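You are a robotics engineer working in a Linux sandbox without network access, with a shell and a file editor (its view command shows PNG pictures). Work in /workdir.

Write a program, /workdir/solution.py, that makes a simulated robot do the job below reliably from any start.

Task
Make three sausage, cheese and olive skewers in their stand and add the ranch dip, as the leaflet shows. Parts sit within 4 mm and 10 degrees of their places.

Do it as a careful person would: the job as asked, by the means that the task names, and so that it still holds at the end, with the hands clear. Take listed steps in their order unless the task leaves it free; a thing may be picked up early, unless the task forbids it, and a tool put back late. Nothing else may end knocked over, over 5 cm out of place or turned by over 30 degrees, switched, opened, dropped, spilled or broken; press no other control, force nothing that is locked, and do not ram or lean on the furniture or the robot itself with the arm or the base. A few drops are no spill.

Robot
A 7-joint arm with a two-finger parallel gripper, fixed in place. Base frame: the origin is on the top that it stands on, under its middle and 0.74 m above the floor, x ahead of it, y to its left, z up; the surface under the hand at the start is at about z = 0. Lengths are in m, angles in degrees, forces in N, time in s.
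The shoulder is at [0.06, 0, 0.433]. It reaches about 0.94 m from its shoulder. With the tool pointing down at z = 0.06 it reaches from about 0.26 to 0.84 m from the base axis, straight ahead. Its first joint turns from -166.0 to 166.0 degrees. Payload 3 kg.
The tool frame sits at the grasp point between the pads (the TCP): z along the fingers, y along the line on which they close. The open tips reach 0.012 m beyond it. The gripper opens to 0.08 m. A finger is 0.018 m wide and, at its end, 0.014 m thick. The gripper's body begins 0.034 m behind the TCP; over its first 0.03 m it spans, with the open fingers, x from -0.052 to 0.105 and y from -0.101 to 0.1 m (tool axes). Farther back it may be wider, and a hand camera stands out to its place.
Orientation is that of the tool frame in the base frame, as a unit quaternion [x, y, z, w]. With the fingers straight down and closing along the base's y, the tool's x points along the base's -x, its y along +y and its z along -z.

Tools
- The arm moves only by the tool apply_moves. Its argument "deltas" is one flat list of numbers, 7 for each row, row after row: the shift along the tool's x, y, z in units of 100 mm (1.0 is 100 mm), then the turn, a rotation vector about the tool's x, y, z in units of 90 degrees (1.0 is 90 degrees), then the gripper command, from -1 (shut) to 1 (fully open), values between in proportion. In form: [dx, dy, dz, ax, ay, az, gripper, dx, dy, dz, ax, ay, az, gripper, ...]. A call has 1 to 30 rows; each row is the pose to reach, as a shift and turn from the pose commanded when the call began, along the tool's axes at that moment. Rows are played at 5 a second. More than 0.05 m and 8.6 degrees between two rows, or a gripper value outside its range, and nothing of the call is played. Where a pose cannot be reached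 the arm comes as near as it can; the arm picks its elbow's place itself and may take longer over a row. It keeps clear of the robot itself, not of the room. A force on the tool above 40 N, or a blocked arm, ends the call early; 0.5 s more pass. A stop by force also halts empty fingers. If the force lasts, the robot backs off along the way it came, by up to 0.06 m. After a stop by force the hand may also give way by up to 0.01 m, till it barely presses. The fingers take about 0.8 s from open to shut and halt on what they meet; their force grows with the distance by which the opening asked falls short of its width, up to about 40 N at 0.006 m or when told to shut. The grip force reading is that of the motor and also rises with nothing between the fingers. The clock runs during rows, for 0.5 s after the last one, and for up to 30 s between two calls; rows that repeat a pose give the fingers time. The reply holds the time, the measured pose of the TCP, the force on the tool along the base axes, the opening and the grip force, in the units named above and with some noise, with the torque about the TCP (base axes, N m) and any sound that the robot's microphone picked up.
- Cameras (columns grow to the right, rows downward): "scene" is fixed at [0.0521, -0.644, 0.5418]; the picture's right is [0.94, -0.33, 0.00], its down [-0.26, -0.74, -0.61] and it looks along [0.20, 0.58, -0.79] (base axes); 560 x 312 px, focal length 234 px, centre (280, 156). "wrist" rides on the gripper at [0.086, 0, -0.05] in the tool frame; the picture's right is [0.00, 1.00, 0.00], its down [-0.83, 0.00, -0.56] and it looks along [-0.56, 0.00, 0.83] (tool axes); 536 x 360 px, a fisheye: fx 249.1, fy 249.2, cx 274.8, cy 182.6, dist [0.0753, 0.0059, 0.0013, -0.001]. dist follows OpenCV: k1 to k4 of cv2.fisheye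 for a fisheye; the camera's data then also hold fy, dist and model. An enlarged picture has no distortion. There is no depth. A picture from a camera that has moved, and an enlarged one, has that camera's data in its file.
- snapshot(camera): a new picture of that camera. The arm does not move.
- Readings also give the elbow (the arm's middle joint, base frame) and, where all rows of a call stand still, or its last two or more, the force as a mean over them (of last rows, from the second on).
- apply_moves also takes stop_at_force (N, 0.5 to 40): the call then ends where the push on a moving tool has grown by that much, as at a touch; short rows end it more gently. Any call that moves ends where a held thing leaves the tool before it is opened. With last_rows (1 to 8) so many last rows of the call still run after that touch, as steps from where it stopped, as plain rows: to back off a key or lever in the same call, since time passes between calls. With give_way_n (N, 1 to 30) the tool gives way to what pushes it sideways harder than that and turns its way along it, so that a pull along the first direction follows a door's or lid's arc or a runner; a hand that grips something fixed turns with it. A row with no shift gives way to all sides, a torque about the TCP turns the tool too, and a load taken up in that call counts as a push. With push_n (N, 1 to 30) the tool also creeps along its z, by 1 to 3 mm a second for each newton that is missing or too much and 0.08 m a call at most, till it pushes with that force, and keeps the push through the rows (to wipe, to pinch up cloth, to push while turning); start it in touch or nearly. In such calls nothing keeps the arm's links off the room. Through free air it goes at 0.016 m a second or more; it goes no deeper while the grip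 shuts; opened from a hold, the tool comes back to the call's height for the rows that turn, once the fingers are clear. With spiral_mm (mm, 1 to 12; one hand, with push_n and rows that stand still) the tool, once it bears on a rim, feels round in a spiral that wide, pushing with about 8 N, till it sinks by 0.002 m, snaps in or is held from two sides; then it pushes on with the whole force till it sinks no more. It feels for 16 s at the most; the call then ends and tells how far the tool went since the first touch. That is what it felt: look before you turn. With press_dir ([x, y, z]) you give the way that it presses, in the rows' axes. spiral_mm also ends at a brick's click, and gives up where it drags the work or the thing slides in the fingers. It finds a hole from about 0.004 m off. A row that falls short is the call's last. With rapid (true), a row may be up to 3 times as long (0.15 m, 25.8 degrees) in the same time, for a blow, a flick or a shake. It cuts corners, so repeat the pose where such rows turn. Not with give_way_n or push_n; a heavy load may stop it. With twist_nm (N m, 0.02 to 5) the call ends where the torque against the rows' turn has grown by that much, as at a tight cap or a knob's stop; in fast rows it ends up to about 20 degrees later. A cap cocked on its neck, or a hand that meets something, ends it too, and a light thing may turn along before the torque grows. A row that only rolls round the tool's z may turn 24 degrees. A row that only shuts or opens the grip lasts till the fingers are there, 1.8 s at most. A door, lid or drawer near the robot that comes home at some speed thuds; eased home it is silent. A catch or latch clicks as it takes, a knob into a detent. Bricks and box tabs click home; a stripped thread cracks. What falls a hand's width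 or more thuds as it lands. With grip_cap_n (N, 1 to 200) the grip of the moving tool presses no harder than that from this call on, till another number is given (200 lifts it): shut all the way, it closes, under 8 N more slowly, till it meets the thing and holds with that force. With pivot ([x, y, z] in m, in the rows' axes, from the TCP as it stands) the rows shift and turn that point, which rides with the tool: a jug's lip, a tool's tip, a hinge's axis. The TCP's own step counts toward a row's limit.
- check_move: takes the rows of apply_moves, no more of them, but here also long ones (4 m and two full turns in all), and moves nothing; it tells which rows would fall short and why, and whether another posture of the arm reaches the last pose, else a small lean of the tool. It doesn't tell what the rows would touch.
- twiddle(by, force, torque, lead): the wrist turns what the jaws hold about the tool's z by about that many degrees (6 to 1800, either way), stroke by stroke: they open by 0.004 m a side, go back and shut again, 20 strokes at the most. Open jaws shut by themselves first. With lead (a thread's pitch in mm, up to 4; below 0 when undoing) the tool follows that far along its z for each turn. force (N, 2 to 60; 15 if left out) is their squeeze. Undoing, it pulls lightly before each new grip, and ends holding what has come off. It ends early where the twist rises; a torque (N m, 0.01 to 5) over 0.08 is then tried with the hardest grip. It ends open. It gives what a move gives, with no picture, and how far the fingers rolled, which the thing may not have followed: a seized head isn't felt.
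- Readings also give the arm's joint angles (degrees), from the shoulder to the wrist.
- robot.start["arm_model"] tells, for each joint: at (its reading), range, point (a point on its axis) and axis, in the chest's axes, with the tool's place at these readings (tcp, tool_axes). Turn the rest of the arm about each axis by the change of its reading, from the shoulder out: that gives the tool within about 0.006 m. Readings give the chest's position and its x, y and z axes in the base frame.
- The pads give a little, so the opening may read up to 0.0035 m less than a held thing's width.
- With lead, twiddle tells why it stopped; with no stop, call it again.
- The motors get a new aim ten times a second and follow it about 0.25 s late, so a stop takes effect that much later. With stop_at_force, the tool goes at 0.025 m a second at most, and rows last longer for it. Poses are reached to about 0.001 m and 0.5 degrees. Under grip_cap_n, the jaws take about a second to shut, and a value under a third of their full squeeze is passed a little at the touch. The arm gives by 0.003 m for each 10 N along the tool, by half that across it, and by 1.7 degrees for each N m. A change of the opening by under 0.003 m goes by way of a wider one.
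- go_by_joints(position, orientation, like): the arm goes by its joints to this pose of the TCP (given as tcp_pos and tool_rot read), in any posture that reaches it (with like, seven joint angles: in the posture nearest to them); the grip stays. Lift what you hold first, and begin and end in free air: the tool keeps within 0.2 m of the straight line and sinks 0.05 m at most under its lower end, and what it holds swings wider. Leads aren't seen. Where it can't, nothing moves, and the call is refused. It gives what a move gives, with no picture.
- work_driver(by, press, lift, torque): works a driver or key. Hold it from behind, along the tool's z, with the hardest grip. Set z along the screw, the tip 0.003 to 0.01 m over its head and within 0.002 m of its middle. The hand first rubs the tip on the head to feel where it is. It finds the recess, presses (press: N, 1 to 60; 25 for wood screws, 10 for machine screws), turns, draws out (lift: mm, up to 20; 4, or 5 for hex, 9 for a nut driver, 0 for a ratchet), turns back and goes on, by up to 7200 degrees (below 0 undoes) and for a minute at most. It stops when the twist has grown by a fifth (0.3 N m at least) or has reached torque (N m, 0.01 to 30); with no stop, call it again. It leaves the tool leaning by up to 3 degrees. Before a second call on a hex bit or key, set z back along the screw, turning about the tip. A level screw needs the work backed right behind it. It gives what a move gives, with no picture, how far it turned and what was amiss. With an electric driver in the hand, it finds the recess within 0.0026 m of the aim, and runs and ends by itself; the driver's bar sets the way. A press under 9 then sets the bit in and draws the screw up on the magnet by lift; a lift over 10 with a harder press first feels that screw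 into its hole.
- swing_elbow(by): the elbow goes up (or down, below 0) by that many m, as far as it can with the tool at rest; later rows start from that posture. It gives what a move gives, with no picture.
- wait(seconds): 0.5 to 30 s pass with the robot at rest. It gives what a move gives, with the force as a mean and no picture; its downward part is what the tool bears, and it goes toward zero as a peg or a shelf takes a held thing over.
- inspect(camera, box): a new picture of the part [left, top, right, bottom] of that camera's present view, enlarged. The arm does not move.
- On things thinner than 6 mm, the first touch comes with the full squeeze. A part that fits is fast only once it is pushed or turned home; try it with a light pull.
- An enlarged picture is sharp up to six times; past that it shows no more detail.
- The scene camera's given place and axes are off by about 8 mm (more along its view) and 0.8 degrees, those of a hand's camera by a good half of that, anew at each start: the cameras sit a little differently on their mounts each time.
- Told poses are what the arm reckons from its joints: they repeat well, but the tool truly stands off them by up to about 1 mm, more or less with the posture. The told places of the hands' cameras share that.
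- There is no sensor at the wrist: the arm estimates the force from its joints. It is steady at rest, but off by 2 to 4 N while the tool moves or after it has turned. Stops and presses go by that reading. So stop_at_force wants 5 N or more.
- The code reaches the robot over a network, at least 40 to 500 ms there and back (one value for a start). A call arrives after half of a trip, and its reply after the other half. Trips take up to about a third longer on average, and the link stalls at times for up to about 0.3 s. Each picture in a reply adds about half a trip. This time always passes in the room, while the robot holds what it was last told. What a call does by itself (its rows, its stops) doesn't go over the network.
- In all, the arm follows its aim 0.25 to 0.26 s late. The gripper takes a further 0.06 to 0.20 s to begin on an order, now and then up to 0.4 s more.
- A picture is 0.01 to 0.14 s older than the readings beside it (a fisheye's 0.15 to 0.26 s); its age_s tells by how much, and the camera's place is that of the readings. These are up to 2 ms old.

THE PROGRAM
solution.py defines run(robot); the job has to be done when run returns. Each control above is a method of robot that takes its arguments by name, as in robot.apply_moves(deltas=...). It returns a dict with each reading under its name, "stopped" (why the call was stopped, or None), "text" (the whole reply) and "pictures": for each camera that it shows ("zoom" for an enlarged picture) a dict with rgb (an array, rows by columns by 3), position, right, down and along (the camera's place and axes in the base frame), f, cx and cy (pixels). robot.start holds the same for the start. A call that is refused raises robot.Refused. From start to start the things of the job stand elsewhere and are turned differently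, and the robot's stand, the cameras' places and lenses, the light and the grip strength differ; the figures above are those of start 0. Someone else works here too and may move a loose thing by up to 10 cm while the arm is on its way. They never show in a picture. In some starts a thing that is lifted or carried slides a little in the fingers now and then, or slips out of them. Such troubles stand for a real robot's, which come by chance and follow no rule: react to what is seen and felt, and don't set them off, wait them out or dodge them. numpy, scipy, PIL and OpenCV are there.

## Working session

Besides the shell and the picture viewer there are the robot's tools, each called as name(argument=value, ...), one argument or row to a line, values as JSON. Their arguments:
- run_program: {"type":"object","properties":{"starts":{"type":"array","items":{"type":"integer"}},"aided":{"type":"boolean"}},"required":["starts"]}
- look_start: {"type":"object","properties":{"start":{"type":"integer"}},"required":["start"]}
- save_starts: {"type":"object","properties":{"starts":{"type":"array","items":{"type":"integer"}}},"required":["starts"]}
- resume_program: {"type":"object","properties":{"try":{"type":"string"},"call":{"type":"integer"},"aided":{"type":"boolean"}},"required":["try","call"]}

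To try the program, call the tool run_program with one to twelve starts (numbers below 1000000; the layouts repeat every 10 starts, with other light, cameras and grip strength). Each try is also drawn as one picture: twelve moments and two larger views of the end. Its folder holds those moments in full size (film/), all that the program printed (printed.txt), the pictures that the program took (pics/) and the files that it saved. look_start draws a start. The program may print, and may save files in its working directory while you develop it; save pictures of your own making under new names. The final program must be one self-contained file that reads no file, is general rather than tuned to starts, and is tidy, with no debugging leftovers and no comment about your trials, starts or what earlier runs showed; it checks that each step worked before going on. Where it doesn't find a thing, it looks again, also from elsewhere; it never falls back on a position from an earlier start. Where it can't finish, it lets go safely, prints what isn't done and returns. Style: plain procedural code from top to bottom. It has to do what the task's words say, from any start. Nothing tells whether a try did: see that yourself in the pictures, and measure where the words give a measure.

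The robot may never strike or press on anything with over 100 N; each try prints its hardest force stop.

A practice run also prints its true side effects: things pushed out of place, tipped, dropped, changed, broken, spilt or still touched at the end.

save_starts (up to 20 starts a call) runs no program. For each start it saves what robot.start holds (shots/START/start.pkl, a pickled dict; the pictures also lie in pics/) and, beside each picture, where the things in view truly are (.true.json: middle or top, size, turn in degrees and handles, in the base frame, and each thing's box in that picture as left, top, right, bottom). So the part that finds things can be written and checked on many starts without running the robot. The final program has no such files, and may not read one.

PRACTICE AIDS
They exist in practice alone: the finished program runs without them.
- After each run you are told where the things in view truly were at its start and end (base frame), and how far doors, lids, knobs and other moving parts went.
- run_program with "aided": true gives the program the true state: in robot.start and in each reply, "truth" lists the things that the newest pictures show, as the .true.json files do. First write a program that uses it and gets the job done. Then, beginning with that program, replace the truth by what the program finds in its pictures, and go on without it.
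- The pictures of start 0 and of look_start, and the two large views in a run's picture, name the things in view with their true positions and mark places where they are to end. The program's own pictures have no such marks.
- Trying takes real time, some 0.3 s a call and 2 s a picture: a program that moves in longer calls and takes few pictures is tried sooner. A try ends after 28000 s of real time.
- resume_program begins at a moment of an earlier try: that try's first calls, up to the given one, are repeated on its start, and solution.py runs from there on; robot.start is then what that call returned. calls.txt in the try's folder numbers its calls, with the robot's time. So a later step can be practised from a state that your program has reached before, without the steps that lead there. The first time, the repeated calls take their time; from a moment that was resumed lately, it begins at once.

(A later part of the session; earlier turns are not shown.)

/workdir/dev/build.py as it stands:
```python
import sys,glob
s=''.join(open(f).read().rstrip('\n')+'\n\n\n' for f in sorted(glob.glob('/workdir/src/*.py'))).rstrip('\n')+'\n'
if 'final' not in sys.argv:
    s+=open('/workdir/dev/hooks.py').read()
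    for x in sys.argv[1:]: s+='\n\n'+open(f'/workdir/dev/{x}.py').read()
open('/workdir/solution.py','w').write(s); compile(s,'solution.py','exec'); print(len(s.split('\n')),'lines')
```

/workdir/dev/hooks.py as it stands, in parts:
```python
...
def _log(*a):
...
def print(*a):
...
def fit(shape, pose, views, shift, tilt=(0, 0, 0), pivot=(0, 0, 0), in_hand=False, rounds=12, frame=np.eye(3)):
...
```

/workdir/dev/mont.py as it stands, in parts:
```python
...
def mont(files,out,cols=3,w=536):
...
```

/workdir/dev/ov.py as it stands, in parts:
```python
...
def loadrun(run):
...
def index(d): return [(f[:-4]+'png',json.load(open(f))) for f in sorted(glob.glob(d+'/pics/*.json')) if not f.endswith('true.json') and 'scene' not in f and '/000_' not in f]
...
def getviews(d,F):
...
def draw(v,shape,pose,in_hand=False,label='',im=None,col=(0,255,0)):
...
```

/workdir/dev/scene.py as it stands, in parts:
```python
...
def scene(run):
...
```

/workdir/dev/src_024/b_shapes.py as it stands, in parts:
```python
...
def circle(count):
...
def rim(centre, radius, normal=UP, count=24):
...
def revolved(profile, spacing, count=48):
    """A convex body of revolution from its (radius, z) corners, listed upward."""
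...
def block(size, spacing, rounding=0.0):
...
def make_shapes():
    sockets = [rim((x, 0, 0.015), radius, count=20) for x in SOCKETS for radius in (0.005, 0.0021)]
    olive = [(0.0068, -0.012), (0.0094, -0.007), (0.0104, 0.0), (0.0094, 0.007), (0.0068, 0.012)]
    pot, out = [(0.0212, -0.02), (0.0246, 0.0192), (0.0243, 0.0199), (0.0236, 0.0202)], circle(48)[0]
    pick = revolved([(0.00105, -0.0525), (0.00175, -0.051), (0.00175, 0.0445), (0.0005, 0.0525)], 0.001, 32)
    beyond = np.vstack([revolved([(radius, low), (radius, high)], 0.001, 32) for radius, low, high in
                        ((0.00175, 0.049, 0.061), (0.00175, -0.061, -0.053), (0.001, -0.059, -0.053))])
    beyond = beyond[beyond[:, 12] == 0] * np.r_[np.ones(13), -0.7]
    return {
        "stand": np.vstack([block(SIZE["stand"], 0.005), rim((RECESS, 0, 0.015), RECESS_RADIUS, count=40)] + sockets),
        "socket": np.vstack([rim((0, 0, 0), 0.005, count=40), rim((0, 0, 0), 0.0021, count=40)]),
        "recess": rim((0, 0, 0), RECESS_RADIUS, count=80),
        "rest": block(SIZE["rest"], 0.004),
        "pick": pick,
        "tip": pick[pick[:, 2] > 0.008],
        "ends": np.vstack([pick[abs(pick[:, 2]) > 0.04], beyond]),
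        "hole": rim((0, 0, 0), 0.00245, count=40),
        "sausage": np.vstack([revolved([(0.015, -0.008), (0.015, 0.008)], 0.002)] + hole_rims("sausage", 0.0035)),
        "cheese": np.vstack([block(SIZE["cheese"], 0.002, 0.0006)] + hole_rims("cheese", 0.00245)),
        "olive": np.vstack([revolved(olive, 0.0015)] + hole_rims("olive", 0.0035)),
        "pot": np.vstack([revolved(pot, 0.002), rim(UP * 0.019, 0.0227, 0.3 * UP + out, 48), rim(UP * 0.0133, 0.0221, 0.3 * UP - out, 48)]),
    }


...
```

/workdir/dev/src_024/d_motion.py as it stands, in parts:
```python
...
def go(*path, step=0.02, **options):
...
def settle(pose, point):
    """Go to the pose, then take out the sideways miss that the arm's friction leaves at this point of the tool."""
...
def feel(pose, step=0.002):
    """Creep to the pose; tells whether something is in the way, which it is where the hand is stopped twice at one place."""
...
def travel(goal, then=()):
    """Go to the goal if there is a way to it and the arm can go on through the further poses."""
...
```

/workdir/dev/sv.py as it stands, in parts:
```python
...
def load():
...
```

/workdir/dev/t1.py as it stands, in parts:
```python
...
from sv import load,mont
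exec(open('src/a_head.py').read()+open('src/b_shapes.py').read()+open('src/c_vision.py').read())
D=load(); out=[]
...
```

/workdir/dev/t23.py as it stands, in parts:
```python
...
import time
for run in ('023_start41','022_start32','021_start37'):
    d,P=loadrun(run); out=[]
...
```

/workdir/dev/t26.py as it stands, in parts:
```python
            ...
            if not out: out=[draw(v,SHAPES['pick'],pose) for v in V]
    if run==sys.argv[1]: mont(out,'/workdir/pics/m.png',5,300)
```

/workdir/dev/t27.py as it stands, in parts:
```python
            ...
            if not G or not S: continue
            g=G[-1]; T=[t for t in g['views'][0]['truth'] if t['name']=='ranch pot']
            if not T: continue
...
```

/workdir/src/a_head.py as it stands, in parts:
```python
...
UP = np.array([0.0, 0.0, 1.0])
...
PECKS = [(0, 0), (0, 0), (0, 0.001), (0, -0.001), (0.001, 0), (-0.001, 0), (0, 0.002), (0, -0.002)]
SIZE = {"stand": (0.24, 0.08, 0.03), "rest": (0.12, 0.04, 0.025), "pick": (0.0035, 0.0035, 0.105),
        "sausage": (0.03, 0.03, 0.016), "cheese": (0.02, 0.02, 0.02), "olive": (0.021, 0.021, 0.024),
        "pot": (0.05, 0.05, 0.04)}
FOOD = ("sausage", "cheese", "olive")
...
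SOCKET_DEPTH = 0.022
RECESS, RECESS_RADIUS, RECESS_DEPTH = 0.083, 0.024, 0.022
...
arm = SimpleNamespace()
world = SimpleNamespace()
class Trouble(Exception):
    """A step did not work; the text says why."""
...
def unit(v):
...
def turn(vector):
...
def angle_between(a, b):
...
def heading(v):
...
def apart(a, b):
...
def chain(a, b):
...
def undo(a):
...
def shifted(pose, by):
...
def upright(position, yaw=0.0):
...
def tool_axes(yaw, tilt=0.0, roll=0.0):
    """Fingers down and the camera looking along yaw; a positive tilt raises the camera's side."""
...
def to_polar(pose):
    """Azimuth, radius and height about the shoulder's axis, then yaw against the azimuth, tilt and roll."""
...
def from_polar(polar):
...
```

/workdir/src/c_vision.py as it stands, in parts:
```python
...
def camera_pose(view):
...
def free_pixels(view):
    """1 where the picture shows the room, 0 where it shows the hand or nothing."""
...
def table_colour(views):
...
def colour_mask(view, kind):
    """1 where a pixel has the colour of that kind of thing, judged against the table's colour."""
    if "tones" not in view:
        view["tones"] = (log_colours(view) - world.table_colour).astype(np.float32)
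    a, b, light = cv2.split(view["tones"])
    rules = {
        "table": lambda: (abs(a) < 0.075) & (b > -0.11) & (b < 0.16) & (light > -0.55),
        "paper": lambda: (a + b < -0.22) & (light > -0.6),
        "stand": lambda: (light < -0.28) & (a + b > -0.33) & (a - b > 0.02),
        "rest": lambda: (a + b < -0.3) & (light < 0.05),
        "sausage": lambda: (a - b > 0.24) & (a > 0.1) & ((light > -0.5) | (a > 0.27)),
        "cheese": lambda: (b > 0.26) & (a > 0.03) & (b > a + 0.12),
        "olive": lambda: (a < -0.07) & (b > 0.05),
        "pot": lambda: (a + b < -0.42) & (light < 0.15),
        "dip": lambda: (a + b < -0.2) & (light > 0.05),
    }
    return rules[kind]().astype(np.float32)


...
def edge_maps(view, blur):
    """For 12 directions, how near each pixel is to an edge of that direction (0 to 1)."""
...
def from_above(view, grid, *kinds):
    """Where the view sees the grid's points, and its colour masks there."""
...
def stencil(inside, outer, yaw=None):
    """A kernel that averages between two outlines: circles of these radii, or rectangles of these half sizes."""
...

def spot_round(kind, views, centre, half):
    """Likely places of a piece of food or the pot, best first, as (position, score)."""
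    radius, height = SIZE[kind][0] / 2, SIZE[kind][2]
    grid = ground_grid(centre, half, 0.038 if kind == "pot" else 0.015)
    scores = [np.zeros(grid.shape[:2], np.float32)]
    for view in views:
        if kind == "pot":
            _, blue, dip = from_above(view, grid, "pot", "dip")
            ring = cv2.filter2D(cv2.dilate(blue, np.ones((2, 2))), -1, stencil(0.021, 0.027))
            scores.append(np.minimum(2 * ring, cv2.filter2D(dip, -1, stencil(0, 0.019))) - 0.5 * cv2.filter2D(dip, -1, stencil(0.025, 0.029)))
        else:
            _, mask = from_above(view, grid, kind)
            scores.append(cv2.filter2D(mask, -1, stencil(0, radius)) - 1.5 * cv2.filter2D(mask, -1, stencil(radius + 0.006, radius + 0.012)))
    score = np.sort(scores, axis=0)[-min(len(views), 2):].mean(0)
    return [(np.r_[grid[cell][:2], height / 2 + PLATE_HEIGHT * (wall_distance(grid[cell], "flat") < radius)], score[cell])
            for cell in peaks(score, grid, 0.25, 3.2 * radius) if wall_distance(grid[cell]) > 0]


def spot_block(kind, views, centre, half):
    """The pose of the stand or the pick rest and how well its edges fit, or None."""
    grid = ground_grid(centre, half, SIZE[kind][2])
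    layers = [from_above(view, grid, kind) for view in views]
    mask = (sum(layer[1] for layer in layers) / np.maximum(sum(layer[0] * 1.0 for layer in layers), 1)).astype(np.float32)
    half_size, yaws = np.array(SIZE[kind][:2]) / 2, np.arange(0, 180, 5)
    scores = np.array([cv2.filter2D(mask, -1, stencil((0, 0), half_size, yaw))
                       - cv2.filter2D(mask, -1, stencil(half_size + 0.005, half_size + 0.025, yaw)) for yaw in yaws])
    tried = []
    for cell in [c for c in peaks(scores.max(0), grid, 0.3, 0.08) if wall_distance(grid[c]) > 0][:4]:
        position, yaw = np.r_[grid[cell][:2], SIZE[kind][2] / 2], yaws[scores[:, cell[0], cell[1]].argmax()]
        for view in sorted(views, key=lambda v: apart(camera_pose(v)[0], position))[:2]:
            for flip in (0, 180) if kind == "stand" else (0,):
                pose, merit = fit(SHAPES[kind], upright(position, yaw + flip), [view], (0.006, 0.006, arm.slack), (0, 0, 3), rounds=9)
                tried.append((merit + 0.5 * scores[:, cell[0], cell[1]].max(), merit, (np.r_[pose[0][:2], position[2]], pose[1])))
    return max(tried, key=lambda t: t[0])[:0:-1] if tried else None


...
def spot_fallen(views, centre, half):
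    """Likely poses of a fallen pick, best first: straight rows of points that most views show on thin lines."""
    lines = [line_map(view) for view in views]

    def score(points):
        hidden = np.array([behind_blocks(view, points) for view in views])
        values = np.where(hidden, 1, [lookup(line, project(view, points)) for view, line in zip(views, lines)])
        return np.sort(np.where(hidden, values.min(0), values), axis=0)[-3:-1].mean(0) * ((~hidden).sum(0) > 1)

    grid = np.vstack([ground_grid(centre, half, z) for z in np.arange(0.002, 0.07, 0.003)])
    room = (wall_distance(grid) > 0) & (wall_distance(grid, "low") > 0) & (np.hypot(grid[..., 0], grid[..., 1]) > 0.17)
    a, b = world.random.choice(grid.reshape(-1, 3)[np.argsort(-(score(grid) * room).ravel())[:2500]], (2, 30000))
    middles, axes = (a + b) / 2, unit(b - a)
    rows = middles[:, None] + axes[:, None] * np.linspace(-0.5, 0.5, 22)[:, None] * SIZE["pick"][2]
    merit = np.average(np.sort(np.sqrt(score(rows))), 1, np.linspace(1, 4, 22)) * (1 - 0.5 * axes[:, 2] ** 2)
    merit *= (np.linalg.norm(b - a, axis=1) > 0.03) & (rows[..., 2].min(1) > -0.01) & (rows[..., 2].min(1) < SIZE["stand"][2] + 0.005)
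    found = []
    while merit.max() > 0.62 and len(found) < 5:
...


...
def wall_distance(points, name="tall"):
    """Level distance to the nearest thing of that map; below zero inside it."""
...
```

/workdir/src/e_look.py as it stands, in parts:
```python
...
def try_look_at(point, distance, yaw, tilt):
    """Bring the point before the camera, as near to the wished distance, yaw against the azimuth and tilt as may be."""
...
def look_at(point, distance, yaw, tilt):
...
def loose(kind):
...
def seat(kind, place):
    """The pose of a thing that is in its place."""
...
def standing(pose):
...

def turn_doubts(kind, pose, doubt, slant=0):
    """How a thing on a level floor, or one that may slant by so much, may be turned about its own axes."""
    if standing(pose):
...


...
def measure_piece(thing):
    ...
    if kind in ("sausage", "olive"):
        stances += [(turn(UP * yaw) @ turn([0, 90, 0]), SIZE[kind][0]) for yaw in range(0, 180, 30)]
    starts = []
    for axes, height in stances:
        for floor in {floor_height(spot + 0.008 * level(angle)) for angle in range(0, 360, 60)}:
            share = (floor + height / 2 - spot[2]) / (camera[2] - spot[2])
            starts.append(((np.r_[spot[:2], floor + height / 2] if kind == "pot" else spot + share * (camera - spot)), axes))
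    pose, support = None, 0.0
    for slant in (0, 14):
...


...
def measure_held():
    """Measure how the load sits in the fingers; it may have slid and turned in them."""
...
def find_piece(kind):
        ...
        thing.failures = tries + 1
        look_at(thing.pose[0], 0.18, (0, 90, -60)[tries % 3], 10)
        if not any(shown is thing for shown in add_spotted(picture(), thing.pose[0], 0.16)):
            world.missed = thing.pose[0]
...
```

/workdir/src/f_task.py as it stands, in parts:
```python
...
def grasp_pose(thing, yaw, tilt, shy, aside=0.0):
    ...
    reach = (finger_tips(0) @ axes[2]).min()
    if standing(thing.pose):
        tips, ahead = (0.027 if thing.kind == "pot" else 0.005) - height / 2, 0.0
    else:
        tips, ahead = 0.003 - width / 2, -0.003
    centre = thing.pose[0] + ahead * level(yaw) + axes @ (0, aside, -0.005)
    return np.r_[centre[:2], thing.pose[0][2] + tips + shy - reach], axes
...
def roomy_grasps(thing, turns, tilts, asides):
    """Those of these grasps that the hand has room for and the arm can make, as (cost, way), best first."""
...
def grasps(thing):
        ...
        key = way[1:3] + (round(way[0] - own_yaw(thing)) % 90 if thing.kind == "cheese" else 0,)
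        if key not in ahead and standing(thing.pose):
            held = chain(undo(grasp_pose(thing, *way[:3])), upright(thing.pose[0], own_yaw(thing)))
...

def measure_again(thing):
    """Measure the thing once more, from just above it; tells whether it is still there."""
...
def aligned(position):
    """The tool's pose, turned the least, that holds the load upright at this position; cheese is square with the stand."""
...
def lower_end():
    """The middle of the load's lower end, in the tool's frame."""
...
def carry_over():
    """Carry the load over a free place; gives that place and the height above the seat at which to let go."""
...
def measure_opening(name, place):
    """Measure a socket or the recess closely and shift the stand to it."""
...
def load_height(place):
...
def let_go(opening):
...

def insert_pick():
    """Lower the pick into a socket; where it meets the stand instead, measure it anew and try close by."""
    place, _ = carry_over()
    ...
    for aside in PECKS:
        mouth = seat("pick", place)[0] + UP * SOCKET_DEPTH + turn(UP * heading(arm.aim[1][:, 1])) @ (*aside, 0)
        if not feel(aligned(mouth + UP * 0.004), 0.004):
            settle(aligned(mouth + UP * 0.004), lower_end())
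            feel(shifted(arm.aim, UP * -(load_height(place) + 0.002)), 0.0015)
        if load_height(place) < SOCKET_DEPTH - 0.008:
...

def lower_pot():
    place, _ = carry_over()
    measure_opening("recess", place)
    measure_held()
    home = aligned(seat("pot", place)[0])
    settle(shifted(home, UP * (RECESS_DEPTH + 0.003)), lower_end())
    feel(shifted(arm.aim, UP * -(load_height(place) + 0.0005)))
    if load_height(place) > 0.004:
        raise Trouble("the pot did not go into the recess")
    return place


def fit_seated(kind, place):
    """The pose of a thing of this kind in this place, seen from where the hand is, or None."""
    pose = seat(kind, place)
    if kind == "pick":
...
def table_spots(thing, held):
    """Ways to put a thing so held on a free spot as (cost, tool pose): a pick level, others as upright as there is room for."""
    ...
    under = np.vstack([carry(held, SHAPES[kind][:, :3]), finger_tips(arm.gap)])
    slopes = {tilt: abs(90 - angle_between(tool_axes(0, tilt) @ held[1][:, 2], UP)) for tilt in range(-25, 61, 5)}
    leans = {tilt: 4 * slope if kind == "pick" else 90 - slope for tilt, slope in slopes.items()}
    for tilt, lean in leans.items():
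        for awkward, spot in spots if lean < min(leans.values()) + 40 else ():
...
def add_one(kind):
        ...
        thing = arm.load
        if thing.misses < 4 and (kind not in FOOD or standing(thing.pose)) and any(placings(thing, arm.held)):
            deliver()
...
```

```bash
cd /workdir/dev; cat > t28.py <<'E'
from scene import *
import os
D=[]
for run in ('019_start30','019_start39','021_start33','021_start36','022_start42','023_start40','023_start41','023_start44','028_start56','028_start57'):
    d,P=loadrun(run)
    for sel in (lambda F:F['kind']=='pot' and F['in_hand'] and F['rounds']==12, lambda F:F['kind']=='pot' and F['caller']=='measure_again' and len(F['views'])==1):
        F=[F for F in P['fits'] if sel(F)][-1 if run!='028_start56' else 1]; V=getviews(d,F); free_pixels(V[0]); edge_maps(V[0],1); edge_maps(V[0],2); V[0]['edges']={k:v for k,v in V[0]['edges'].items()}
        T=[t for t in F['views'][0]['truth'] if t['name']=='ranch pot'][0]
        D.append((F,V,T))
def model(p):
    out=circle(48)[0]
    pot=[(p[0],-p[1]),(0.0246,0.0192),(0.0243,0.0199),(0.0236,0.0202)]
    return np.vstack([revolved(pot,0.002),rim(UP*p[2],p[3],0.3*UP+out,48),rim(UP*p[4],p[5],0.3*UP-out,48)])
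def ev(p):
    S=model(p); R=[]; world.random=np.random.default_rng(1)
    for F,V,T in D:
        arm.mount=F['mount']; pose,s=fit(S,F['out'][0],V,0.001,(0.7,0.7,0) if F['in_hand'] else (0,0,0),in_hand=F['in_hand'],rounds=14)
        w=chain(V[0]['tool'],pose) if F['in_hand'] else pose
        R.append((s,1000*(w[0]-T['centre'])@unit(w[0]-camera_pose(V[0])[0])))
    R=np.array(R); return R[:,0].mean(),R[::2].mean(0).round(3),R[::2,1].std().round(2),R[1::2].mean(0).round(3),R[1::2,1].std().round(2)
p=np.array([0.0212,0.02,0.019,0.0227,0.0133,0.0221]); best=ev(p); print(p,best,flush=True)
for step in (0.0004,0.0002):
    for k in range(6):
        for sgn in (1,-1):
            moved=False
            while True:
                q=p.copy(); q[k]+=sgn*step; e=ev(q)
                if e[0]>best[0]+0.001: p,best,moved=q,e,True; print(p,best,flush=True)
                else: break
            if moved: break
out=[]
for F,V,T in D[2:4]+D[16:18]:
    arm.mount=F['mount']; pose,s=fit(model(p),F['out'][0],V,0.001,(0.7,0.7,0) if F['in_hand'] else (0,0,0),in_hand=F['in_hand'],rounds=14); out.append(draw(V[0],model(p),pose,F['in_hand'],f'{s:.2f}'))
mont(out[::2],'/workdir/pics/m.png',2,750)
E
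time python3 t28.py
```

```text
[0.0212 0.02   0.019  0.0227 0.0133 0.0221] (np.float64(0.5745129311216515), array([0.546, 1.304]), np.float64(0.63), array([0.603, 0.063]), np.float64(0.56))
[0.0212 0.0196 0.019  0.0227 0.0133 0.0221] (np.float64(0.5856245917468539), array([0.568, 0.853]), np.float64(0.58), array([ 0.604, -0.052]), np.float64(0.52))
[0.0212 0.0192 0.019  0.0227 0.0133 0.0221] (np.float64(0.595695499618087), array([0.587, 0.467]), np.float64(0.51), array([0.604, 0.076]), np.float64(0.61))
[0.0212 0.0188 0.019  0.0227 0.0133 0.0221] (np.float64(0.6057391901654643), array([0.603, 0.079]), np.float64(0.51), array([0.609, 0.033]), np.float64(0.62))
[0.0212 0.0184 0.019  0.0227 0.0133 0.0221] (np.float64(0.6119766997432634), array([ 0.617, -0.334]), np.float64(0.52), array([ 0.607, -0.135]), np.float64(0.58))
[0.0214 0.0184 0.019  0.0227 0.0133 0.0221] (np.float64(0.6205734728996021), array([0.614, 0.032]), np.float64(0.53), array([0.627, 0.095]), np.float64(0.59))
[0.0214 0.0182 0.019  0.0227 0.0133 0.0221] (np.float64(0.6232006670002022), array([ 0.619, -0.157]), np.float64(0.56), array([0.628, 0.014]), np.float64(0.57))
real	1m25.319s
user	1m13.161s
sys	0m12.385s
```

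```bash
cd /workdir; python3 - <<'E'
import sys; sys.path.insert(0,'dev'); from ed import *
sub('src/b_shapes.py',('[(0.0212, -0.02), (0.0246','[(0.0214, -0.0183), (0.0246'))
block('src/f_task.py','def lower_pot():','def fit_seated','''def lower_pot():
    """Lower the pot into the recess; where it meets the rim instead, try close by."""
    place, _ = carry_over()
    measure_opening("recess", place)
    for aside in PECKS:
        measure_held()
        settle(over_opening(place, RECESS_DEPTH, 1.6 * np.array(aside)), lower_end())
        feel(shifted(arm.aim, UP * -(load_height(place) + 0.0005)))
        if load_height(place) < 0.004:
            return place
        go(shifted(arm.aim, UP * (RECESS_DEPTH + 0.012 - load_height(place))), step=0.006)
    raise Trouble("the pot did not go into the recess")


''')
sub('src/f_task.py',
('''        mouth = seat("pick", place)[0] + UP * SOCKET_DEPTH + turn(UP * heading(arm.aim[1][:, 1])) @ (*aside, 0)
        if not feel(aligned(mouth + UP * 0.004), 0.004):
            settle(aligned(mouth + UP * 0.004), lower_end())
''','''        above = over_opening(place, SOCKET_DEPTH, aside)
        if not feel(above, 0.004):
            settle(above, lower_end())
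'''),
('''def insert_pick():
''','''def over_opening(place, depth, aside):
    """The tool's pose that holds the load just over an opening of this depth, and that much across and along the camera's view."""
    return aligned(seat(arm.load.kind, place)[0] + turn(UP * heading(arm.aim[1][:, 1])) @ (*aside, depth + 0.004))


def insert_pick():
'''))
import glob
from mont import mont
fs=sorted(glob.glob('runs/028_start56/pics/*.png'),key=lambda f:int(f.split('/')[-1].split('_')[0]))
print([f.split('/')[-1] for f in fs[-16:]])
mont(fs[-12:],'pics/m.png',4,380)
E
sed -n '886,936p' runs/028_start56/calls.txt | awk '{printf "%s:%s ",$1,substr($4,1,5)}'; grep " things " runs/028_start56/log.txt
```

```text
['945_wrist.png', '948_wrist.png', '951_wrist.png', '954_wrist.png', '957_wrist.png', '960_wrist.png', '963_wrist.png', '966_wrist.png', '969_wrist.png', '972_wrist.png', '976_wrist.png', '980_wrist.png', '983_wrist.png', '986_wrist.png', '989_wrist.png', '992_wrist.png']
886:apply 887:check 888:apply 889:snaps 890:check 891:apply 892:snaps 893:check 894:apply 895:snaps 896:check 897:apply 898:snaps 899:check 900:apply 901:snaps 902:check 903:apply 904:snaps 905:check 906:apply 907:snaps 908:check 909:apply 910:snaps 911:check 912:apply 913:snaps 914:check 915:apply 916:snaps 917:check 918:apply 919:snaps 920:check 921:check 922:apply 923:snaps 924:check 925:apply 926:snaps 927:check 928:apply 929:snaps 930:check 931:apply 932:snaps 933:check 934:apply 935:snaps 936:apply [42 81s] things [('rest', 0.289, 0.165), ('pick', 0.249, 0.159), ('pick', 0.289, 0.165), ('pick', 0.328, 0.171), ('sausage', 0.162, 0.392), ('sausage', 0.302, 0.435), ('sausage', 0.045, 0.26), ('cheese', 0.225, 0.367), ('cheese', -0.043, 0.435), ('cheese', 0.232, 0.027), ('cheese', -0.128, 0.4), ('olive', 0.5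, 0.27), ('olive', 0.502, 0.37), ('olive', 0.285, 0.375), ('pot', 0.317, 0.037), ('stand', 0.238, 0.261)]
```

View /workdir/pics/m.png

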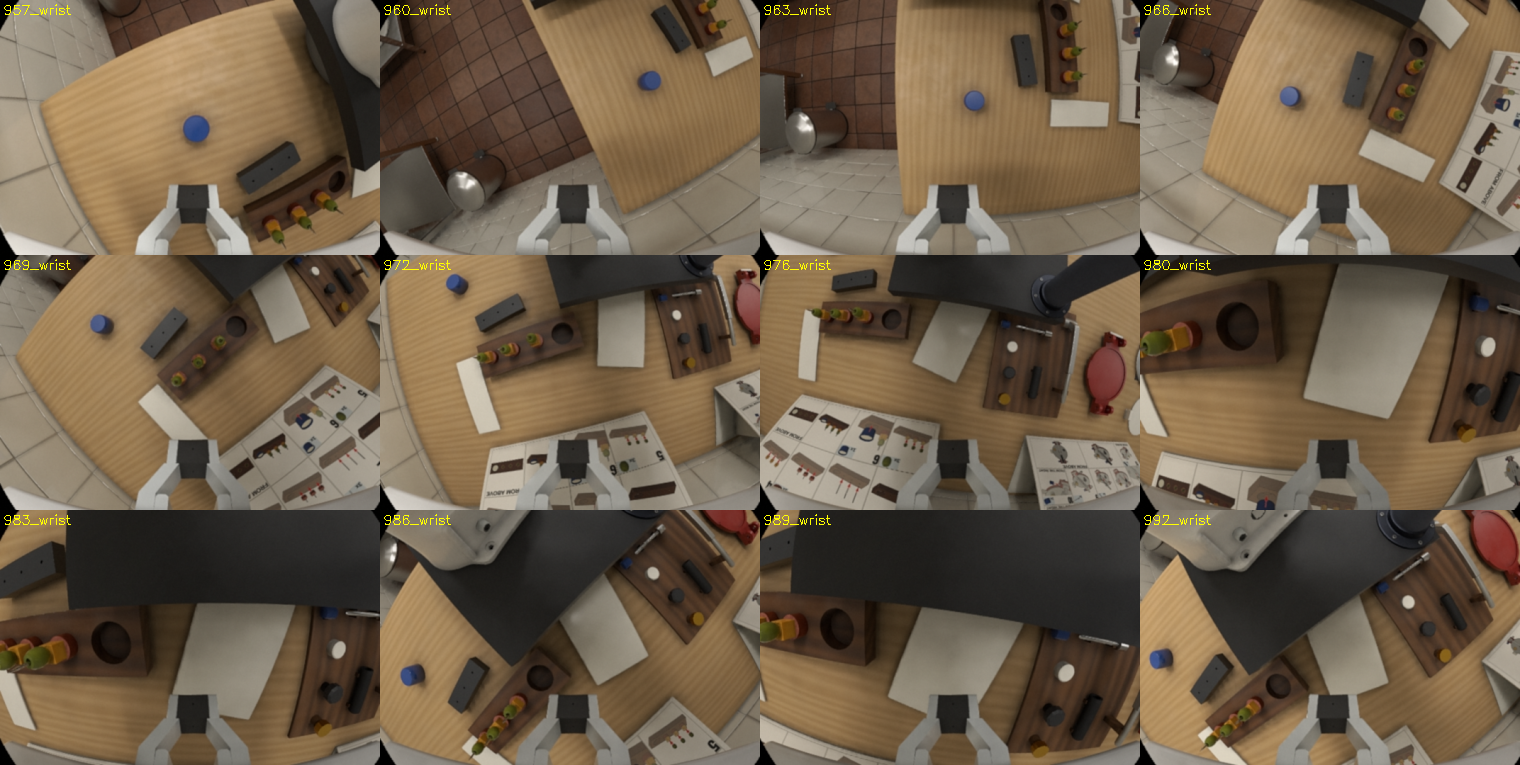

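```bash
cd /workdir; for d in runs/0{08,12,15,16,19,21,22,23,25,26,28}_*; do s=$(grep -h "left the fingers" $d/printed.txt | sed 's/.*the \(.*\) left.*/\1/' | tr '\n' ' '); i=$(grep -c -i "inject" $d/printed.txt); echo -n "$(basename $d)[$s$([ $i -gt 0 ] && echo inj)] "; done; echo; grep -h "held thing left" runs/0{15,16,19,21,22,23,26,28}_*/log.txt | sed 's/.*\] *stop: stopped in//' | cut -c1-130; cat dev/x_inject.py dev/x_food.py
```

```text
008_start0[] 008_start1[] 008_start12[] 008_start13[] 008_start15[] 008_start17[] 008_start18[] 008_start4[] 008_start6[] 008_start9[] 012_start20[] 012_start21[] 012_start22[] 012_start23[] 012_start24[] 015_start21[pick ] 015_start23[] 015_start24[] 015_start25[] 015_start26[] 015_start27[] 015_start28[] 015_start29[] 016_start0[pick pick pick ] 016_start2[pick pick pick ] 016_start3[pick pick pick ] 016_start4[pick pick pick ] 016_start6[] 016_start9[pick pick pick ] 019_start30[] 019_start31[] 019_start35[] 019_start36[] 019_start39[] 021_start32[] 021_start33[] 021_start34[] 021_start36[] 021_start37[] 021_start38[] 022_start32[] 022_start42[] 023_start40[pick pick sausage sausage sausage cheese cheese ] 023_start41[sausage sausage cheese olive olive olive ] 023_start44[sausage sausage sausage cheese olive olive olive ] 023_start47[sausage sausage sausage cheese cheese olive olive pot ] 025_start51[] 025_start52[] 025_start53[sausage ] 025_start55[] 026_start53[] 026_start54[] 028_start56[cheese pot inj] 028_start57[inj] 
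 row 16: the held thing left the tool; the commanded pose is [0.3978, 0.0411, 0.1371] F [-0.3, -0.1, 2.0] gap 0.0
 row 14: the held thing left the tool; the commanded pose is [0.4203, -0.3838, 0.1416] F [-1.6, -2.3, 0.4] gap 0.0
[165 386s]   stop: the held thing left the tool; the commanded pose is now the measured o [0.3652, -0.3863, 0.1409] F [0.4, 1.9, -
 row 14: the held thing left the tool; the commanded pose is [0.1483, -0.3936, 0.1634] F [0.9, 1.0, -0.3] gap 0.0
 row 23: the held thing left the tool; the commanded pose is [0.1154, -0.4992, 0.063] F [-1.0, 4.9, -3.3] gap 0.0121
 row 7: the held thing left the tool; the commanded pose is  [0.1821, -0.4217, 0.082] F [2.0, 0.2, -0.8] gap 0.0256
 row 9: the held thing left the tool; the commanded pose is  [0.0435, 0.3894, 0.157] F [0.1, -0.8, 0.9] gap 0.0011
 row 10: the held thing left the tool; the commanded pose is [0.4548, 0.1031, 0.1648] F [1.2, -1.1, -0.3] gap 0.0132
# ---- dev: open the fingers in mid-carry
_DROP = SimpleNamespace(kinds=ORDER[:4], done=[], rng=None, chance=1.0, limit=99)
_glide0 = glide


def glide(path, step=0.04, **options):
    callers = [f.name for f in _tb.extract_stack()]
    if arm.load and arm.load.kind in _DROP.kinds and 'carry_over' in callers and 'travel' in callers and 'look_at' not in callers and len(_DROP.done) < _DROP.limit:
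        key = (arm.load.kind, len(free_places(arm.load.kind)))
        if _DROP.rng is None: _DROP.rng = np.random.default_rng(int(abs(arm.mount[0][0]) * 1e7))
        if key not in _DROP.done or getattr(_DROP, 'always', False):
            _DROP.done.append(key)
            if _DROP.rng.random() < _DROP.chance:
                cut = max(1, int(_DROP.rng.uniform(0.1, 0.85) * len(path)))
                _glide0(path[:cut], step)
                thing, arm.load = arm.load, None
                arm.opening = min(arm.gap + 0.015, 0.08)
                _glide0(path[cut:cut + 2] or path[-1:], step)
                _log('INJECTED DROP', thing.kind, np.round(arm.pose[0], 3))
                arm.load, arm.opening = thing, 0
                play([arm.aim] * 6)
    return _glide0(path, step, **options)
_DROP.kinds = FOOD; _DROP.chance = 0.6
```

```bash
cd /workdir; python3 - <<'E'
import sys; sys.path.insert(0,'dev'); from ed import *
sub('src/c_vision.py',
('''        "pot": lambda: (a + b < -0.42) & (light < 0.15),
''','''        "pot": lambda: (a + b < -0.85) & (b < -0.5),
        "rim": lambda: (a + b < -0.42) & (light < 0.15),
'''),
('''        if kind == "pot":
            _, blue, dip = from_above(view, grid, "pot", "dip")
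            ring = cv2.filter2D(cv2.dilate(blue, np.ones((2, 2))), -1, stencil(0.021, 0.027))
            scores.append(np.minimum(2 * ring, cv2.filter2D(dip, -1, stencil(0, 0.019))) - 0.5 * cv2.filter2D(dip, -1, stencil(0.025, 0.029)))
        else:
            _, mask = from_above(view, grid, kind)
            scores.append(cv2.filter2D(mask, -1, stencil(0, radius)) - 1.5 * cv2.filter2D(mask, -1, stencil(radius + 0.006, radius + 0.012)))
''','''        _, mask = from_above(view, grid, kind)
        score = cv2.filter2D(mask, -1, stencil(0, radius)) - 1.5 * cv2.filter2D(mask, -1, stencil(radius + 0.006, radius + 0.012))
        if kind == "pot":
            _, dark, dip = from_above(view, grid, "rim", "dip")
            ring = cv2.filter2D(cv2.dilate(dark, np.ones((2, 2))), -1, stencil(0.021, 0.027))
            filled = np.minimum(2 * ring, cv2.filter2D(dip, -1, stencil(0, 0.019))) - 0.5 * cv2.filter2D(dip, -1, stencil(0.025, 0.029))
            score = np.maximum(score, filled)
        scores.append(score)
'''))
sub('src/e_look.py',
('''def turn_doubts(''','''def right_way_up(thing):
    return standing(thing.pose) and (thing.kind != "pot" or thing.pose[1][2, 2] > 0)


def turn_doubts('''),
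('''        stances += [(turn(UP * yaw) @ turn([0, 90, 0]), SIZE[kind][0]) for yaw in range(0, 180, 30)]
''','''        stances += [(turn(UP * yaw) @ turn([0, 90, 0]), SIZE[kind][0]) for yaw in range(0, 180, 30)]
    if kind == "pot":
        stances += [(turn([0, 180, 0]), SIZE[kind][2])] + [(turn(UP * yaw) @ turn([0, 85, 0]), 0.046) for yaw in range(0, 360, 30)]
'''),
('''            starts.append(((np.r_[spot[:2], floor + height / 2] if kind == "pot" else spot + share * (camera - spot)), axes))
''','''            starts.append((np.r_[(spot + share * (camera - spot) * (kind != "pot" or axes[2, 2] < 0.7))[:2], floor + height / 2], axes))
'''))
sub('src/f_task.py',
('''    if standing(thing.pose):
        tips, ahead = (0.027 if thing.kind == "pot" else 0.005) - height / 2, 0.0
    else:
''','''    if thing.kind == "pot":
        tips, ahead = 0.007 if right_way_up(thing) else -0.008, 0.0
    elif standing(thing.pose):
        tips, ahead = 0.005 - height / 2, 0.0
    else:
'''),
('''    if standing(thing.pose):
        ways = roomy_grasps(thing, every, (0, 10, -10, 20, -20, 30, 40), (0,))
    else:
        ways = roomy_grasps(thing, (0, 180, -15, 15, 165, 195), (-26, -22, -17, -10), (0,))
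''','''    if right_way_up(thing):
        ways = roomy_grasps(thing, every, (0, 10, -10, 20, -20, 30, 40), (0,))
    else:
        turns = every if standing(thing.pose) else (180, 165, 195) + (0, -15, 15) * (thing.kind != "pot")
        ways = roomy_grasps(thing, turns, (-26, -22, -17, -10), (0,))
'''),
('if key not in ahead and standing(thing.pose):','if key not in ahead and right_way_up(thing):'),
('(kind not in FOOD or standing(thing.pose))','(kind == "pick" or right_way_up(thing))'),
('''    slopes = {tilt: abs(90 - angle_between(tool_axes(0, tilt) @ held[1][:, 2], UP)) for tilt in range(-25, 61, 5)}
    leans = {tilt: 4 * slope if kind == "pick" else 90 - slope for tilt, slope in slopes.items()}
''','''    leans = {tilt: angle_between(tool_axes(0, tilt) @ held[1][:, 2], UP) for tilt in range(-25, 61, 5)}
    if kind != "pot":
        leans = {tilt: 4 * abs(90 - lean) if kind == "pick" else min(lean, 180 - lean) for tilt, lean in leans.items()}
'''))
E
cat > dev/x_pot.py <<'E'
# ---- dev: drop the pot so that it tips
ORDER = ('pot',)
review = lambda: None
_PD = SimpleNamespace(n=0)
_deliver2 = deliver


def deliver():
    if arm.load.kind == 'pot' and _PD.n < 3:
        _PD.n += 1
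        for cost, pose in table_spots(arm.load, arm.held)[:10]:
            polar = to_polar(pose); polar[2] += (0.05, 0.11, 0.08)[_PD.n - 1]; polar[4] += (55, 35, 45)[_PD.n - 1]
            if travel(from_polar(polar)):
                thing = let_go(0.07); thing.failures = -1
                thing.pose = upright(np.r_[thing.pose[0][:2], 0.01])
                _log('INJECTED POT DROP')
                raise Trouble('injected')
    _deliver2()
E
cat > dev/t29.py <<'E'
from scene import *
d,P=scene('028_start56'); told=P['told']; arm.told_mount=told
V=[]
for f,j in index(d):
    if f.endswith('wrist.png'):
        v=dict(j,rgb=cv2.imread(f)[...,::-1].copy(),gap=0.0,name=f.split('/')[-1]); v['tool']=chain((np.array(j['position']),np.column_stack([j['right'],j['down'],j['along']])),undo(told)); V.append(v)
world.table_colour=table_colour(V[1:8])
for v in V[1:8]+V[-16:]:
    print(v['name'],[(np.round(p[:2],3).tolist(),round(float(s),2)) for p,s in spot_round('pot',[v],camera_pose(v)[0],0.4) if s>0.4 and wall_distance(p,'low')>0])
E
cd dev; python3 t29.py
```

```text
006_wrist.png [([-0.523, 0.338], 0.65), ([-0.085, 0.633], 0.6), ([-0.058, 0.57], 0.58), ([0.01, 0.235], 0.41)]
009_wrist.png []
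012_wrist.png [([0.315, 0.042], 0.98), ([0.468, 0.512], 0.76), ([-0.017, 0.575], 0.56)]
016_wrist.png [([0.317, 0.044], 1.0), ([0.669, 0.284], 0.61)]
019_wrist.png [([0.317, 0.042], 1.0), ([0.492, 0.497], 0.66), ([0.69, 0.015], 0.59)]
022_wrist.png [([0.316, 0.038], 1.0), ([0.661, 0.241], 0.63), ([0.596, 0.223], 0.54)]
026_wrist.png [([0.315, 0.036], 1.0)]
945_wrist.png [([0.384, 0.041], 0.5)]
948_wrist.png [([0.388, 0.043], 0.81)]
951_wrist.png [([0.382, 0.041], 0.75)]
954_wrist.png [([0.384, 0.041], 0.66), ([0.046, -0.006], 0.64), ([0.016, -0.086], 0.63)]
957_wrist.png [([0.02, -0.067], 0.69), ([0.385, 0.04], 0.68), ([0.038, -0.01], 0.63), ([0.048, 0.28], 0.61)]
960_wrist.png [([0.381, 0.037], 0.76)]
963_wrist.png [([0.382, 0.044], 0.63)]
966_wrist.png [([0.382, 0.045], 0.64), ([0.067, 0.243], 0.59)]
969_wrist.png [([0.384, 0.046], 0.71), ([0.064, 0.256], 0.57)]
972_wrist.png [([0.382, 0.05], 0.8), ([-0.198, 0.617], 0.46)]
976_wrist.png [([0.059, 0.321], 0.56)]
980_wrist.png []
983_wrist.png []
986_wrist.png [([0.375, 0.051], 0.77), ([-0.013, 0.256], 0.7), ([0.075, -0.124], 0.69), ([0.145, -0.059], 0.48)]
989_wrist.png []
992_wrist.png [([0.072, -0.091], 0.75), ([0.375, 0.051], 0.75), ([0.125, -0.051], 0.6), ([0.03, 0.031], 0.58), ([-0.195, 0.601], 0.44), ([-0.305, 0.476], 0.43)]
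```

```bash
cd /workdir; python3 - <<'E'
import sys; sys.path.insert(0,'dev'); from ed import *
sub('src/e_look.py',
('''        look_at(thing.pose[0], 0.18, (0, 90, -60)[tries % 3], 10)
''','''        if not try_look_at(thing.pose[0], 0.18, (0, 90, -60)[tries % 3], 10):
            continue
'''))
sub('src/c_vision.py',
('''3.2 * radius) if wall_distance(grid[cell]) > 0]''','''3.2 * radius) if on_table(grid[cell])]'''),
('''    room = (wall_distance(grid) > 0) & (wall_distance(grid, "low") > 0) & (np.hypot(grid[..., 0], grid[..., 1]) > 0.17)
''','''    room = on_table(grid) & (wall_distance(grid, "low") > 0)
'''),
('''def spot_round(''','''def on_table(points):
    """Whether these places are neither under the robot, nor out of its reach, nor behind something tall."""
    radius = np.hypot(points[..., 0], points[..., 1])
    return (radius > 0.17) & (radius < 0.82) & (wall_distance(points) > 0)


def spot_round('''))
E
cat > dev/t29.py <<'E'
from scene import *
src=open('/workdir/src/c_vision.py').read(); i=src.index('def spot_round'); j=src.index('def spot_block')
for run in ('019_start30','019_start31','021_start32','021_start33','021_start34','019_start35','028_start56','028_start57','021_start38','019_start39'):
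    d,P=scene(run); told=P['told']; V=[]; pot=loose('pot')[0].pose[0]; last=None
    for f,jj in index(d):
        if f.endswith('wrist.png') and len(V)<20:
            v=dict(jj,rgb=cv2.imread(f)[...,::-1].copy(),gap=0.08,name=f.split('/')[-1]); v['tool']=chain((np.array(jj['position']),np.column_stack([jj['right'],jj['down'],jj['along']])),undo(told)); V.append(v)
    world.table_colour=table_colour(V[1:8]); out=[]
    for k in ('2','1.5','1.25'):
        exec(src[i:j].replace('2 * ring',k+' * ring'))
        T,Fa=[],[]
        for v in V[1:]:
            for p,s in spot_round('pot',[v],camera_pose(v)[0],0.3):
                if wall_distance(p,'low')>0: (T if apart(p,pot)<0.02 else Fa).append(float(s))
        out.append(f'{k}: true {np.median(T):.2f} max {max(T):.2f} false>0.5: {sum(np.array(Fa)>0.5)}')
    print(run,' | '.join(out),flush=True)
E
cd dev; python3 t29.py
```

```text
019_start30 2: true 0.93 max 0.99 false>0.5: 0 | 1.5: true 0.93 max 0.99 false>0.5: 0 | 1.25: true 0.90 max 0.99 false>0.5: 0
019_start31 2: true 0.99 max 1.00 false>0.5: 1 | 1.5: true 0.99 max 1.00 false>0.5: 0 | 1.25: true 0.99 max 1.00 false>0.5: 0
021_start32 2: true 0.93 max 0.97 false>0.5: 1 | 1.5: true 0.93 max 0.97 false>0.5: 0 | 1.25: true 0.93 max 0.97 false>0.5: 0
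021_start33 2: true 0.99 max 1.00 false>0.5: 0 | 1.5: true 0.96 max 0.98 false>0.5: 0 | 1.25: true 0.80 max 0.98 false>0.5: 0
021_start34 2: true 0.96 max 0.99 false>0.5: 7 | 1.5: true 0.96 max 0.99 false>0.5: 6 | 1.25: true 0.89 max 0.97 false>0.5: 2
019_start35 2: true 0.87 max 0.97 false>0.5: 0 | 1.5: true 0.87 max 0.97 false>0.5: 0 | 1.25: true 0.86 max 0.97 false>0.5: 0
028_start56 2: true 1.00 max 1.00 false>0.5: 6 | 1.5: true 1.00 max 1.00 false>0.5: 3 | 1.25: true 0.93 max 1.00 false>0.5: 1
028_start57 2: true 1.00 max 1.00 false>0.5: 1 | 1.5: true 1.00 max 1.00 false>0.5: 0 | 1.25: true 1.00 max 1.00 false>0.5: 0
021_start38 2: true 0.98 max 1.00 false>0.5: 0 | 1.5: true 0.98 max 1.00 false>0.5: 0 | 1.25: true 0.98 max 1.00 false>0.5: 0
numpy/_core/fromnumeric.py:3860: RuntimeWarning: Mean of empty slice.
  return _methods._mean(a, axis=axis, dtype=dtype,
numpy/_core/_methods.py:144: RuntimeWarning: invalid value encountered in scalar divide
  ret = ret.dtype.type(ret / rcount)
Traceback (most recent call last):
  File "/workdir/dev/t29.py", line 15, in <module>
    out.append(f'{k}: true {np.median(T):.2f} max {max(T):.2f} false>0.5: {sum(np.array(Fa)>0.5)}')
                                                   ~~~^^^
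ValueError: max() iterable argument is empty
```

```bash
cd /workdir; grep -o "('pot'[^)]*)" runs/019_start39/log.txt; grep "TOOK pot\|piece pot" runs/019_start39/log.txt | cut -c1-150; sed -i 's/np.minimum(2 \* ring,/np.minimum(1.4 * ring,/' src/c_vision.py; cd dev; sed -i "s/for run in (.*/for run in ('019_start39','015_start29','016_start9'):/; s/for k in ('2','1.5','1.25')/for k in ('2','1.4')/; s/replace('2 \* ring'/replace('1.4 * ring'/; s/\[0\],0.3)/[0],0.5)/" t29.py; python3 t29.py; cd ..; python3 dev/build.py x_pot
```

```text
('pot', 0.38, -0.665)
[417 702s] fit#269 measure_piece pot s=0.65 at [ 0.3859 -0.6683  0.0201] d=0.0 yaw 0 tilt 0.0 err [-1.1 -0.3  0.1] true yaw -176.0 tilt 0
[425 714s] TOOK pot [-63.87, 0.736, 0.082, -10.953, -9.986, -0.02] [-53.7, 60.1, -11.6, 82.7, 15.2, 28.8, 3.3] 0.0485
019_start39 2: true 0.94 max 0.94 false>0.5: 4 | 1.4: true 0.94 max 0.94 false>0.5: 2
015_start29 2: true 0.77 max 0.78 false>0.5: 6 | 1.4: true 0.66 max 0.70 false>0.5: 4
016_start9 2: true 0.93 max 0.94 false>0.5: 15 | 1.4: true 0.93 max 0.94 false>0.5: 9
2016 lines
```

```bash
cd /workdir; sed -i 's/(radius < 0.82)/(radius < 0.87)/' src/c_vision.py; python3 dev/build.py x_pot
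```

```text
2016 lines
```

run_program(
  starts=[56,59],
  aided=true,
)

```text
start 56: the program ran to its end; ended at 393 s after 192 calls; force stops 0; side effects: none; picture: runs/029_start56/film.png
truly, at the start (base frame, m): skewer stand middle [0.237, 0.26, 0.015], turned -178.0 degrees; sausage slice middle [0.047, 0.26, 0.015], turned 67.0 degrees; cheese cube middle [0.233, 0.029, 0.01], turned 1.0 degrees; green olive middle [0.505, 0.371, 0.012], turned -115.0 degrees; steel pick middle [0.249, 0.156, 0.058], turned 8.0 degrees; sausage slice middle [0.304, 0.438, 0.008], turned -40.0 degrees; cheese cube middle [0.224, 0.366, 0.01], turned -78.0 degrees; green olive middle [0.286, 0.376, 0.012], turned 171.0 degrees; steel pick middle [0.289, 0.161, 0.058], turned 8.0 degrees; sausage slice middle [0.161, 0.391, 0.008], turned 20.0 degrees; cheese cube middle [-0.043, 0.434, 0.01], turned 5.0 degrees; green olive middle [0.503, 0.269, 0.012], turned 106.0 degrees; steel pick middle [0.328, 0.167, 0.058], turned 8.0 degrees; ranch pot middle [0.316, 0.04, 0.02], turned -69.0 degrees; brass thumb screw middle [-0.125, 0.395, 0.024], turned -180.0 degrees; skewer leaflet middle [0.22, 0.584, 0.133], turned 0.0 degrees
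truly, at the end (base frame, m): skewer stand middle [0.237, 0.261, 0.015], turned -178.0 degrees; sausage slice middle [0.047, 0.26, 0.015], turned 67.0 degrees; cheese cube middle [0.233, 0.029, 0.01], turned 1.0 degrees; green olive middle [0.505, 0.371, 0.012], turned -115.0 degrees; steel pick middle [0.249, 0.156, 0.058], turned 8.0 degrees; sausage slice middle [0.304, 0.438, 0.008], turned -40.0 degrees; cheese cube middle [0.224, 0.366, 0.01], turned -78.0 degrees; green olive middle [0.286, 0.376, 0.012], turned 171.0 degrees; steel pick middle [0.289, 0.161, 0.058], turned 8.0 degrees; sausage slice middle [0.161, 0.391, 0.008], turned 20.0 degrees; cheese cube middle [-0.043, 0.434, 0.01], turned 5.0 degrees; green olive middle [0.503, 0.269, 0.012], turned 106.0 degrees; steel pick middle [0.328, 0.167, 0.058], turned 8.0 degrees; ranch pot middle [0.154, 0.258, 0.028], turned -50.0 degrees; long tasting plate middle [0.016, 0.269, 0.004], turned -16.0 degrees; pick rest middle [0.288, 0.163, 0.013], turned 8.0 degrees
61 Trouble: injected.
94 Trouble: no pot could be made out.
111 Trouble: the pot is not where it was.
147 Trouble: injected.
163 Trouble: injected.
192 The three skewers and the dip are in the stand.

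start 59: the program ran to its end; ended at 2259 s after 1012 calls; force stops 0; side effects: press leaflet was pushed out of place; picture: runs/029_start59/film.png
truly, at the start (base frame, m): skewer stand middle [-0.009, -0.389, 0.015], turned 118.0 degrees; sausage slice middle [0.345, -0.109, 0.015], turned 134.0 degrees; cheese cube middle [0.279, -0.352, 0.01], turned -13.0 degrees; green olive middle [0.358, -0.378, 0.012], turned -88.0 degrees; steel pick middle [0.144, -0.269, 0.058], turned -75.0 degrees; sausage slice middle [0.381, -0.278, 0.008], turned -156.0 degrees; cheese cube middle [0.303, -0.411, 0.01], turned -10.0 degrees; green olive middle [0.226, -0.49, 0.019], turned -2.0 degrees; steel pick middle [0.154, -0.308, 0.058], turned -75.0 degrees; sausage slice middle [0.433, -0.169, 0.008], turned 28.0 degrees; cheese cube middle [0.446, -0.311, 0.01], turned -21.0 degrees; green olive middle [0.285, -0.548, 0.019], turned -134.0 degrees; steel pick middle [0.165, -0.346, 0.058], turned -75.0 degrees; ranch pot middle [0.387, -0.668, 0.02], turned -176.0 degrees; narrow tasting plate middle [0.279, -0.51, 0.004], turned -110.0 degrees; pick rest middle [0.156, -0.307, 0.013], turned -75.0 degrees
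truly, at the end (base frame, m): skewer stand middle [-0.009, -0.389, 0.015], turned 118.0 degrees; sausage slice middle [0.345, -0.109, 0.015], turned 134.0 degrees; cheese cube middle [0.279, -0.352, 0.01], turned -13.0 degrees; sausage slice middle [0.387, -0.283, 0.008], turned -145.0 degrees; sausage slice middle [0.433, -0.169, 0.008], turned 28.0 degrees; cheese cube middle [0.446, -0.311, 0.01], turned -21.0 degrees; ranch pot middle [0.557, 0.041, 0.023], turned 24.0 degrees; brass thumb screw middle [0.395, 0.025, 0.024], turned 90.0 degrees; lifting knob middle [0.335, 0.025, 0.023], turned 90.0 degrees; lever grip middle [0.347, 0.099, 0.019], turned -90.0 degrees; lever pad middle [0.275, 0.025, 0.015], turned 90.0 degrees; parts board middle [0.29, 0.09, 0.026], turned -90.0 degrees; skewer leaflet middle [0.584, -0.32, 0.133], turned -90.0 degrees; press lever middle [0.277, 0.165, 0.034], turned -90.0 degrees; press leaflet middle [0.561, 0.378, 0.133], turned -93.0 degrees; long tasting plate middle [0.283, -0.135, 0.004], turned -93.0 degrees
61 Trouble: injected.
81 Trouble: injected.
236 Trouble: no good hold of the pot was found.
330 Trouble: no good hold of the pot was found.
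411 Trouble: no pot could be made out.
510 Trouble: no good hold of the pot was found.
619 Trouble: no good hold of the pot was found.
714 Trouble: no good hold of the pot was found.
809 Trouble: no pot could be made out.
845 Trouble: no pot could be made out.
858 Trouble: the pot is not where it was.
876 Trouble: the pot is not where it was.
978 Trouble: no pot could be made out.
1011 Trouble: no pot could be made out.
1012 Not in place: pot.
```

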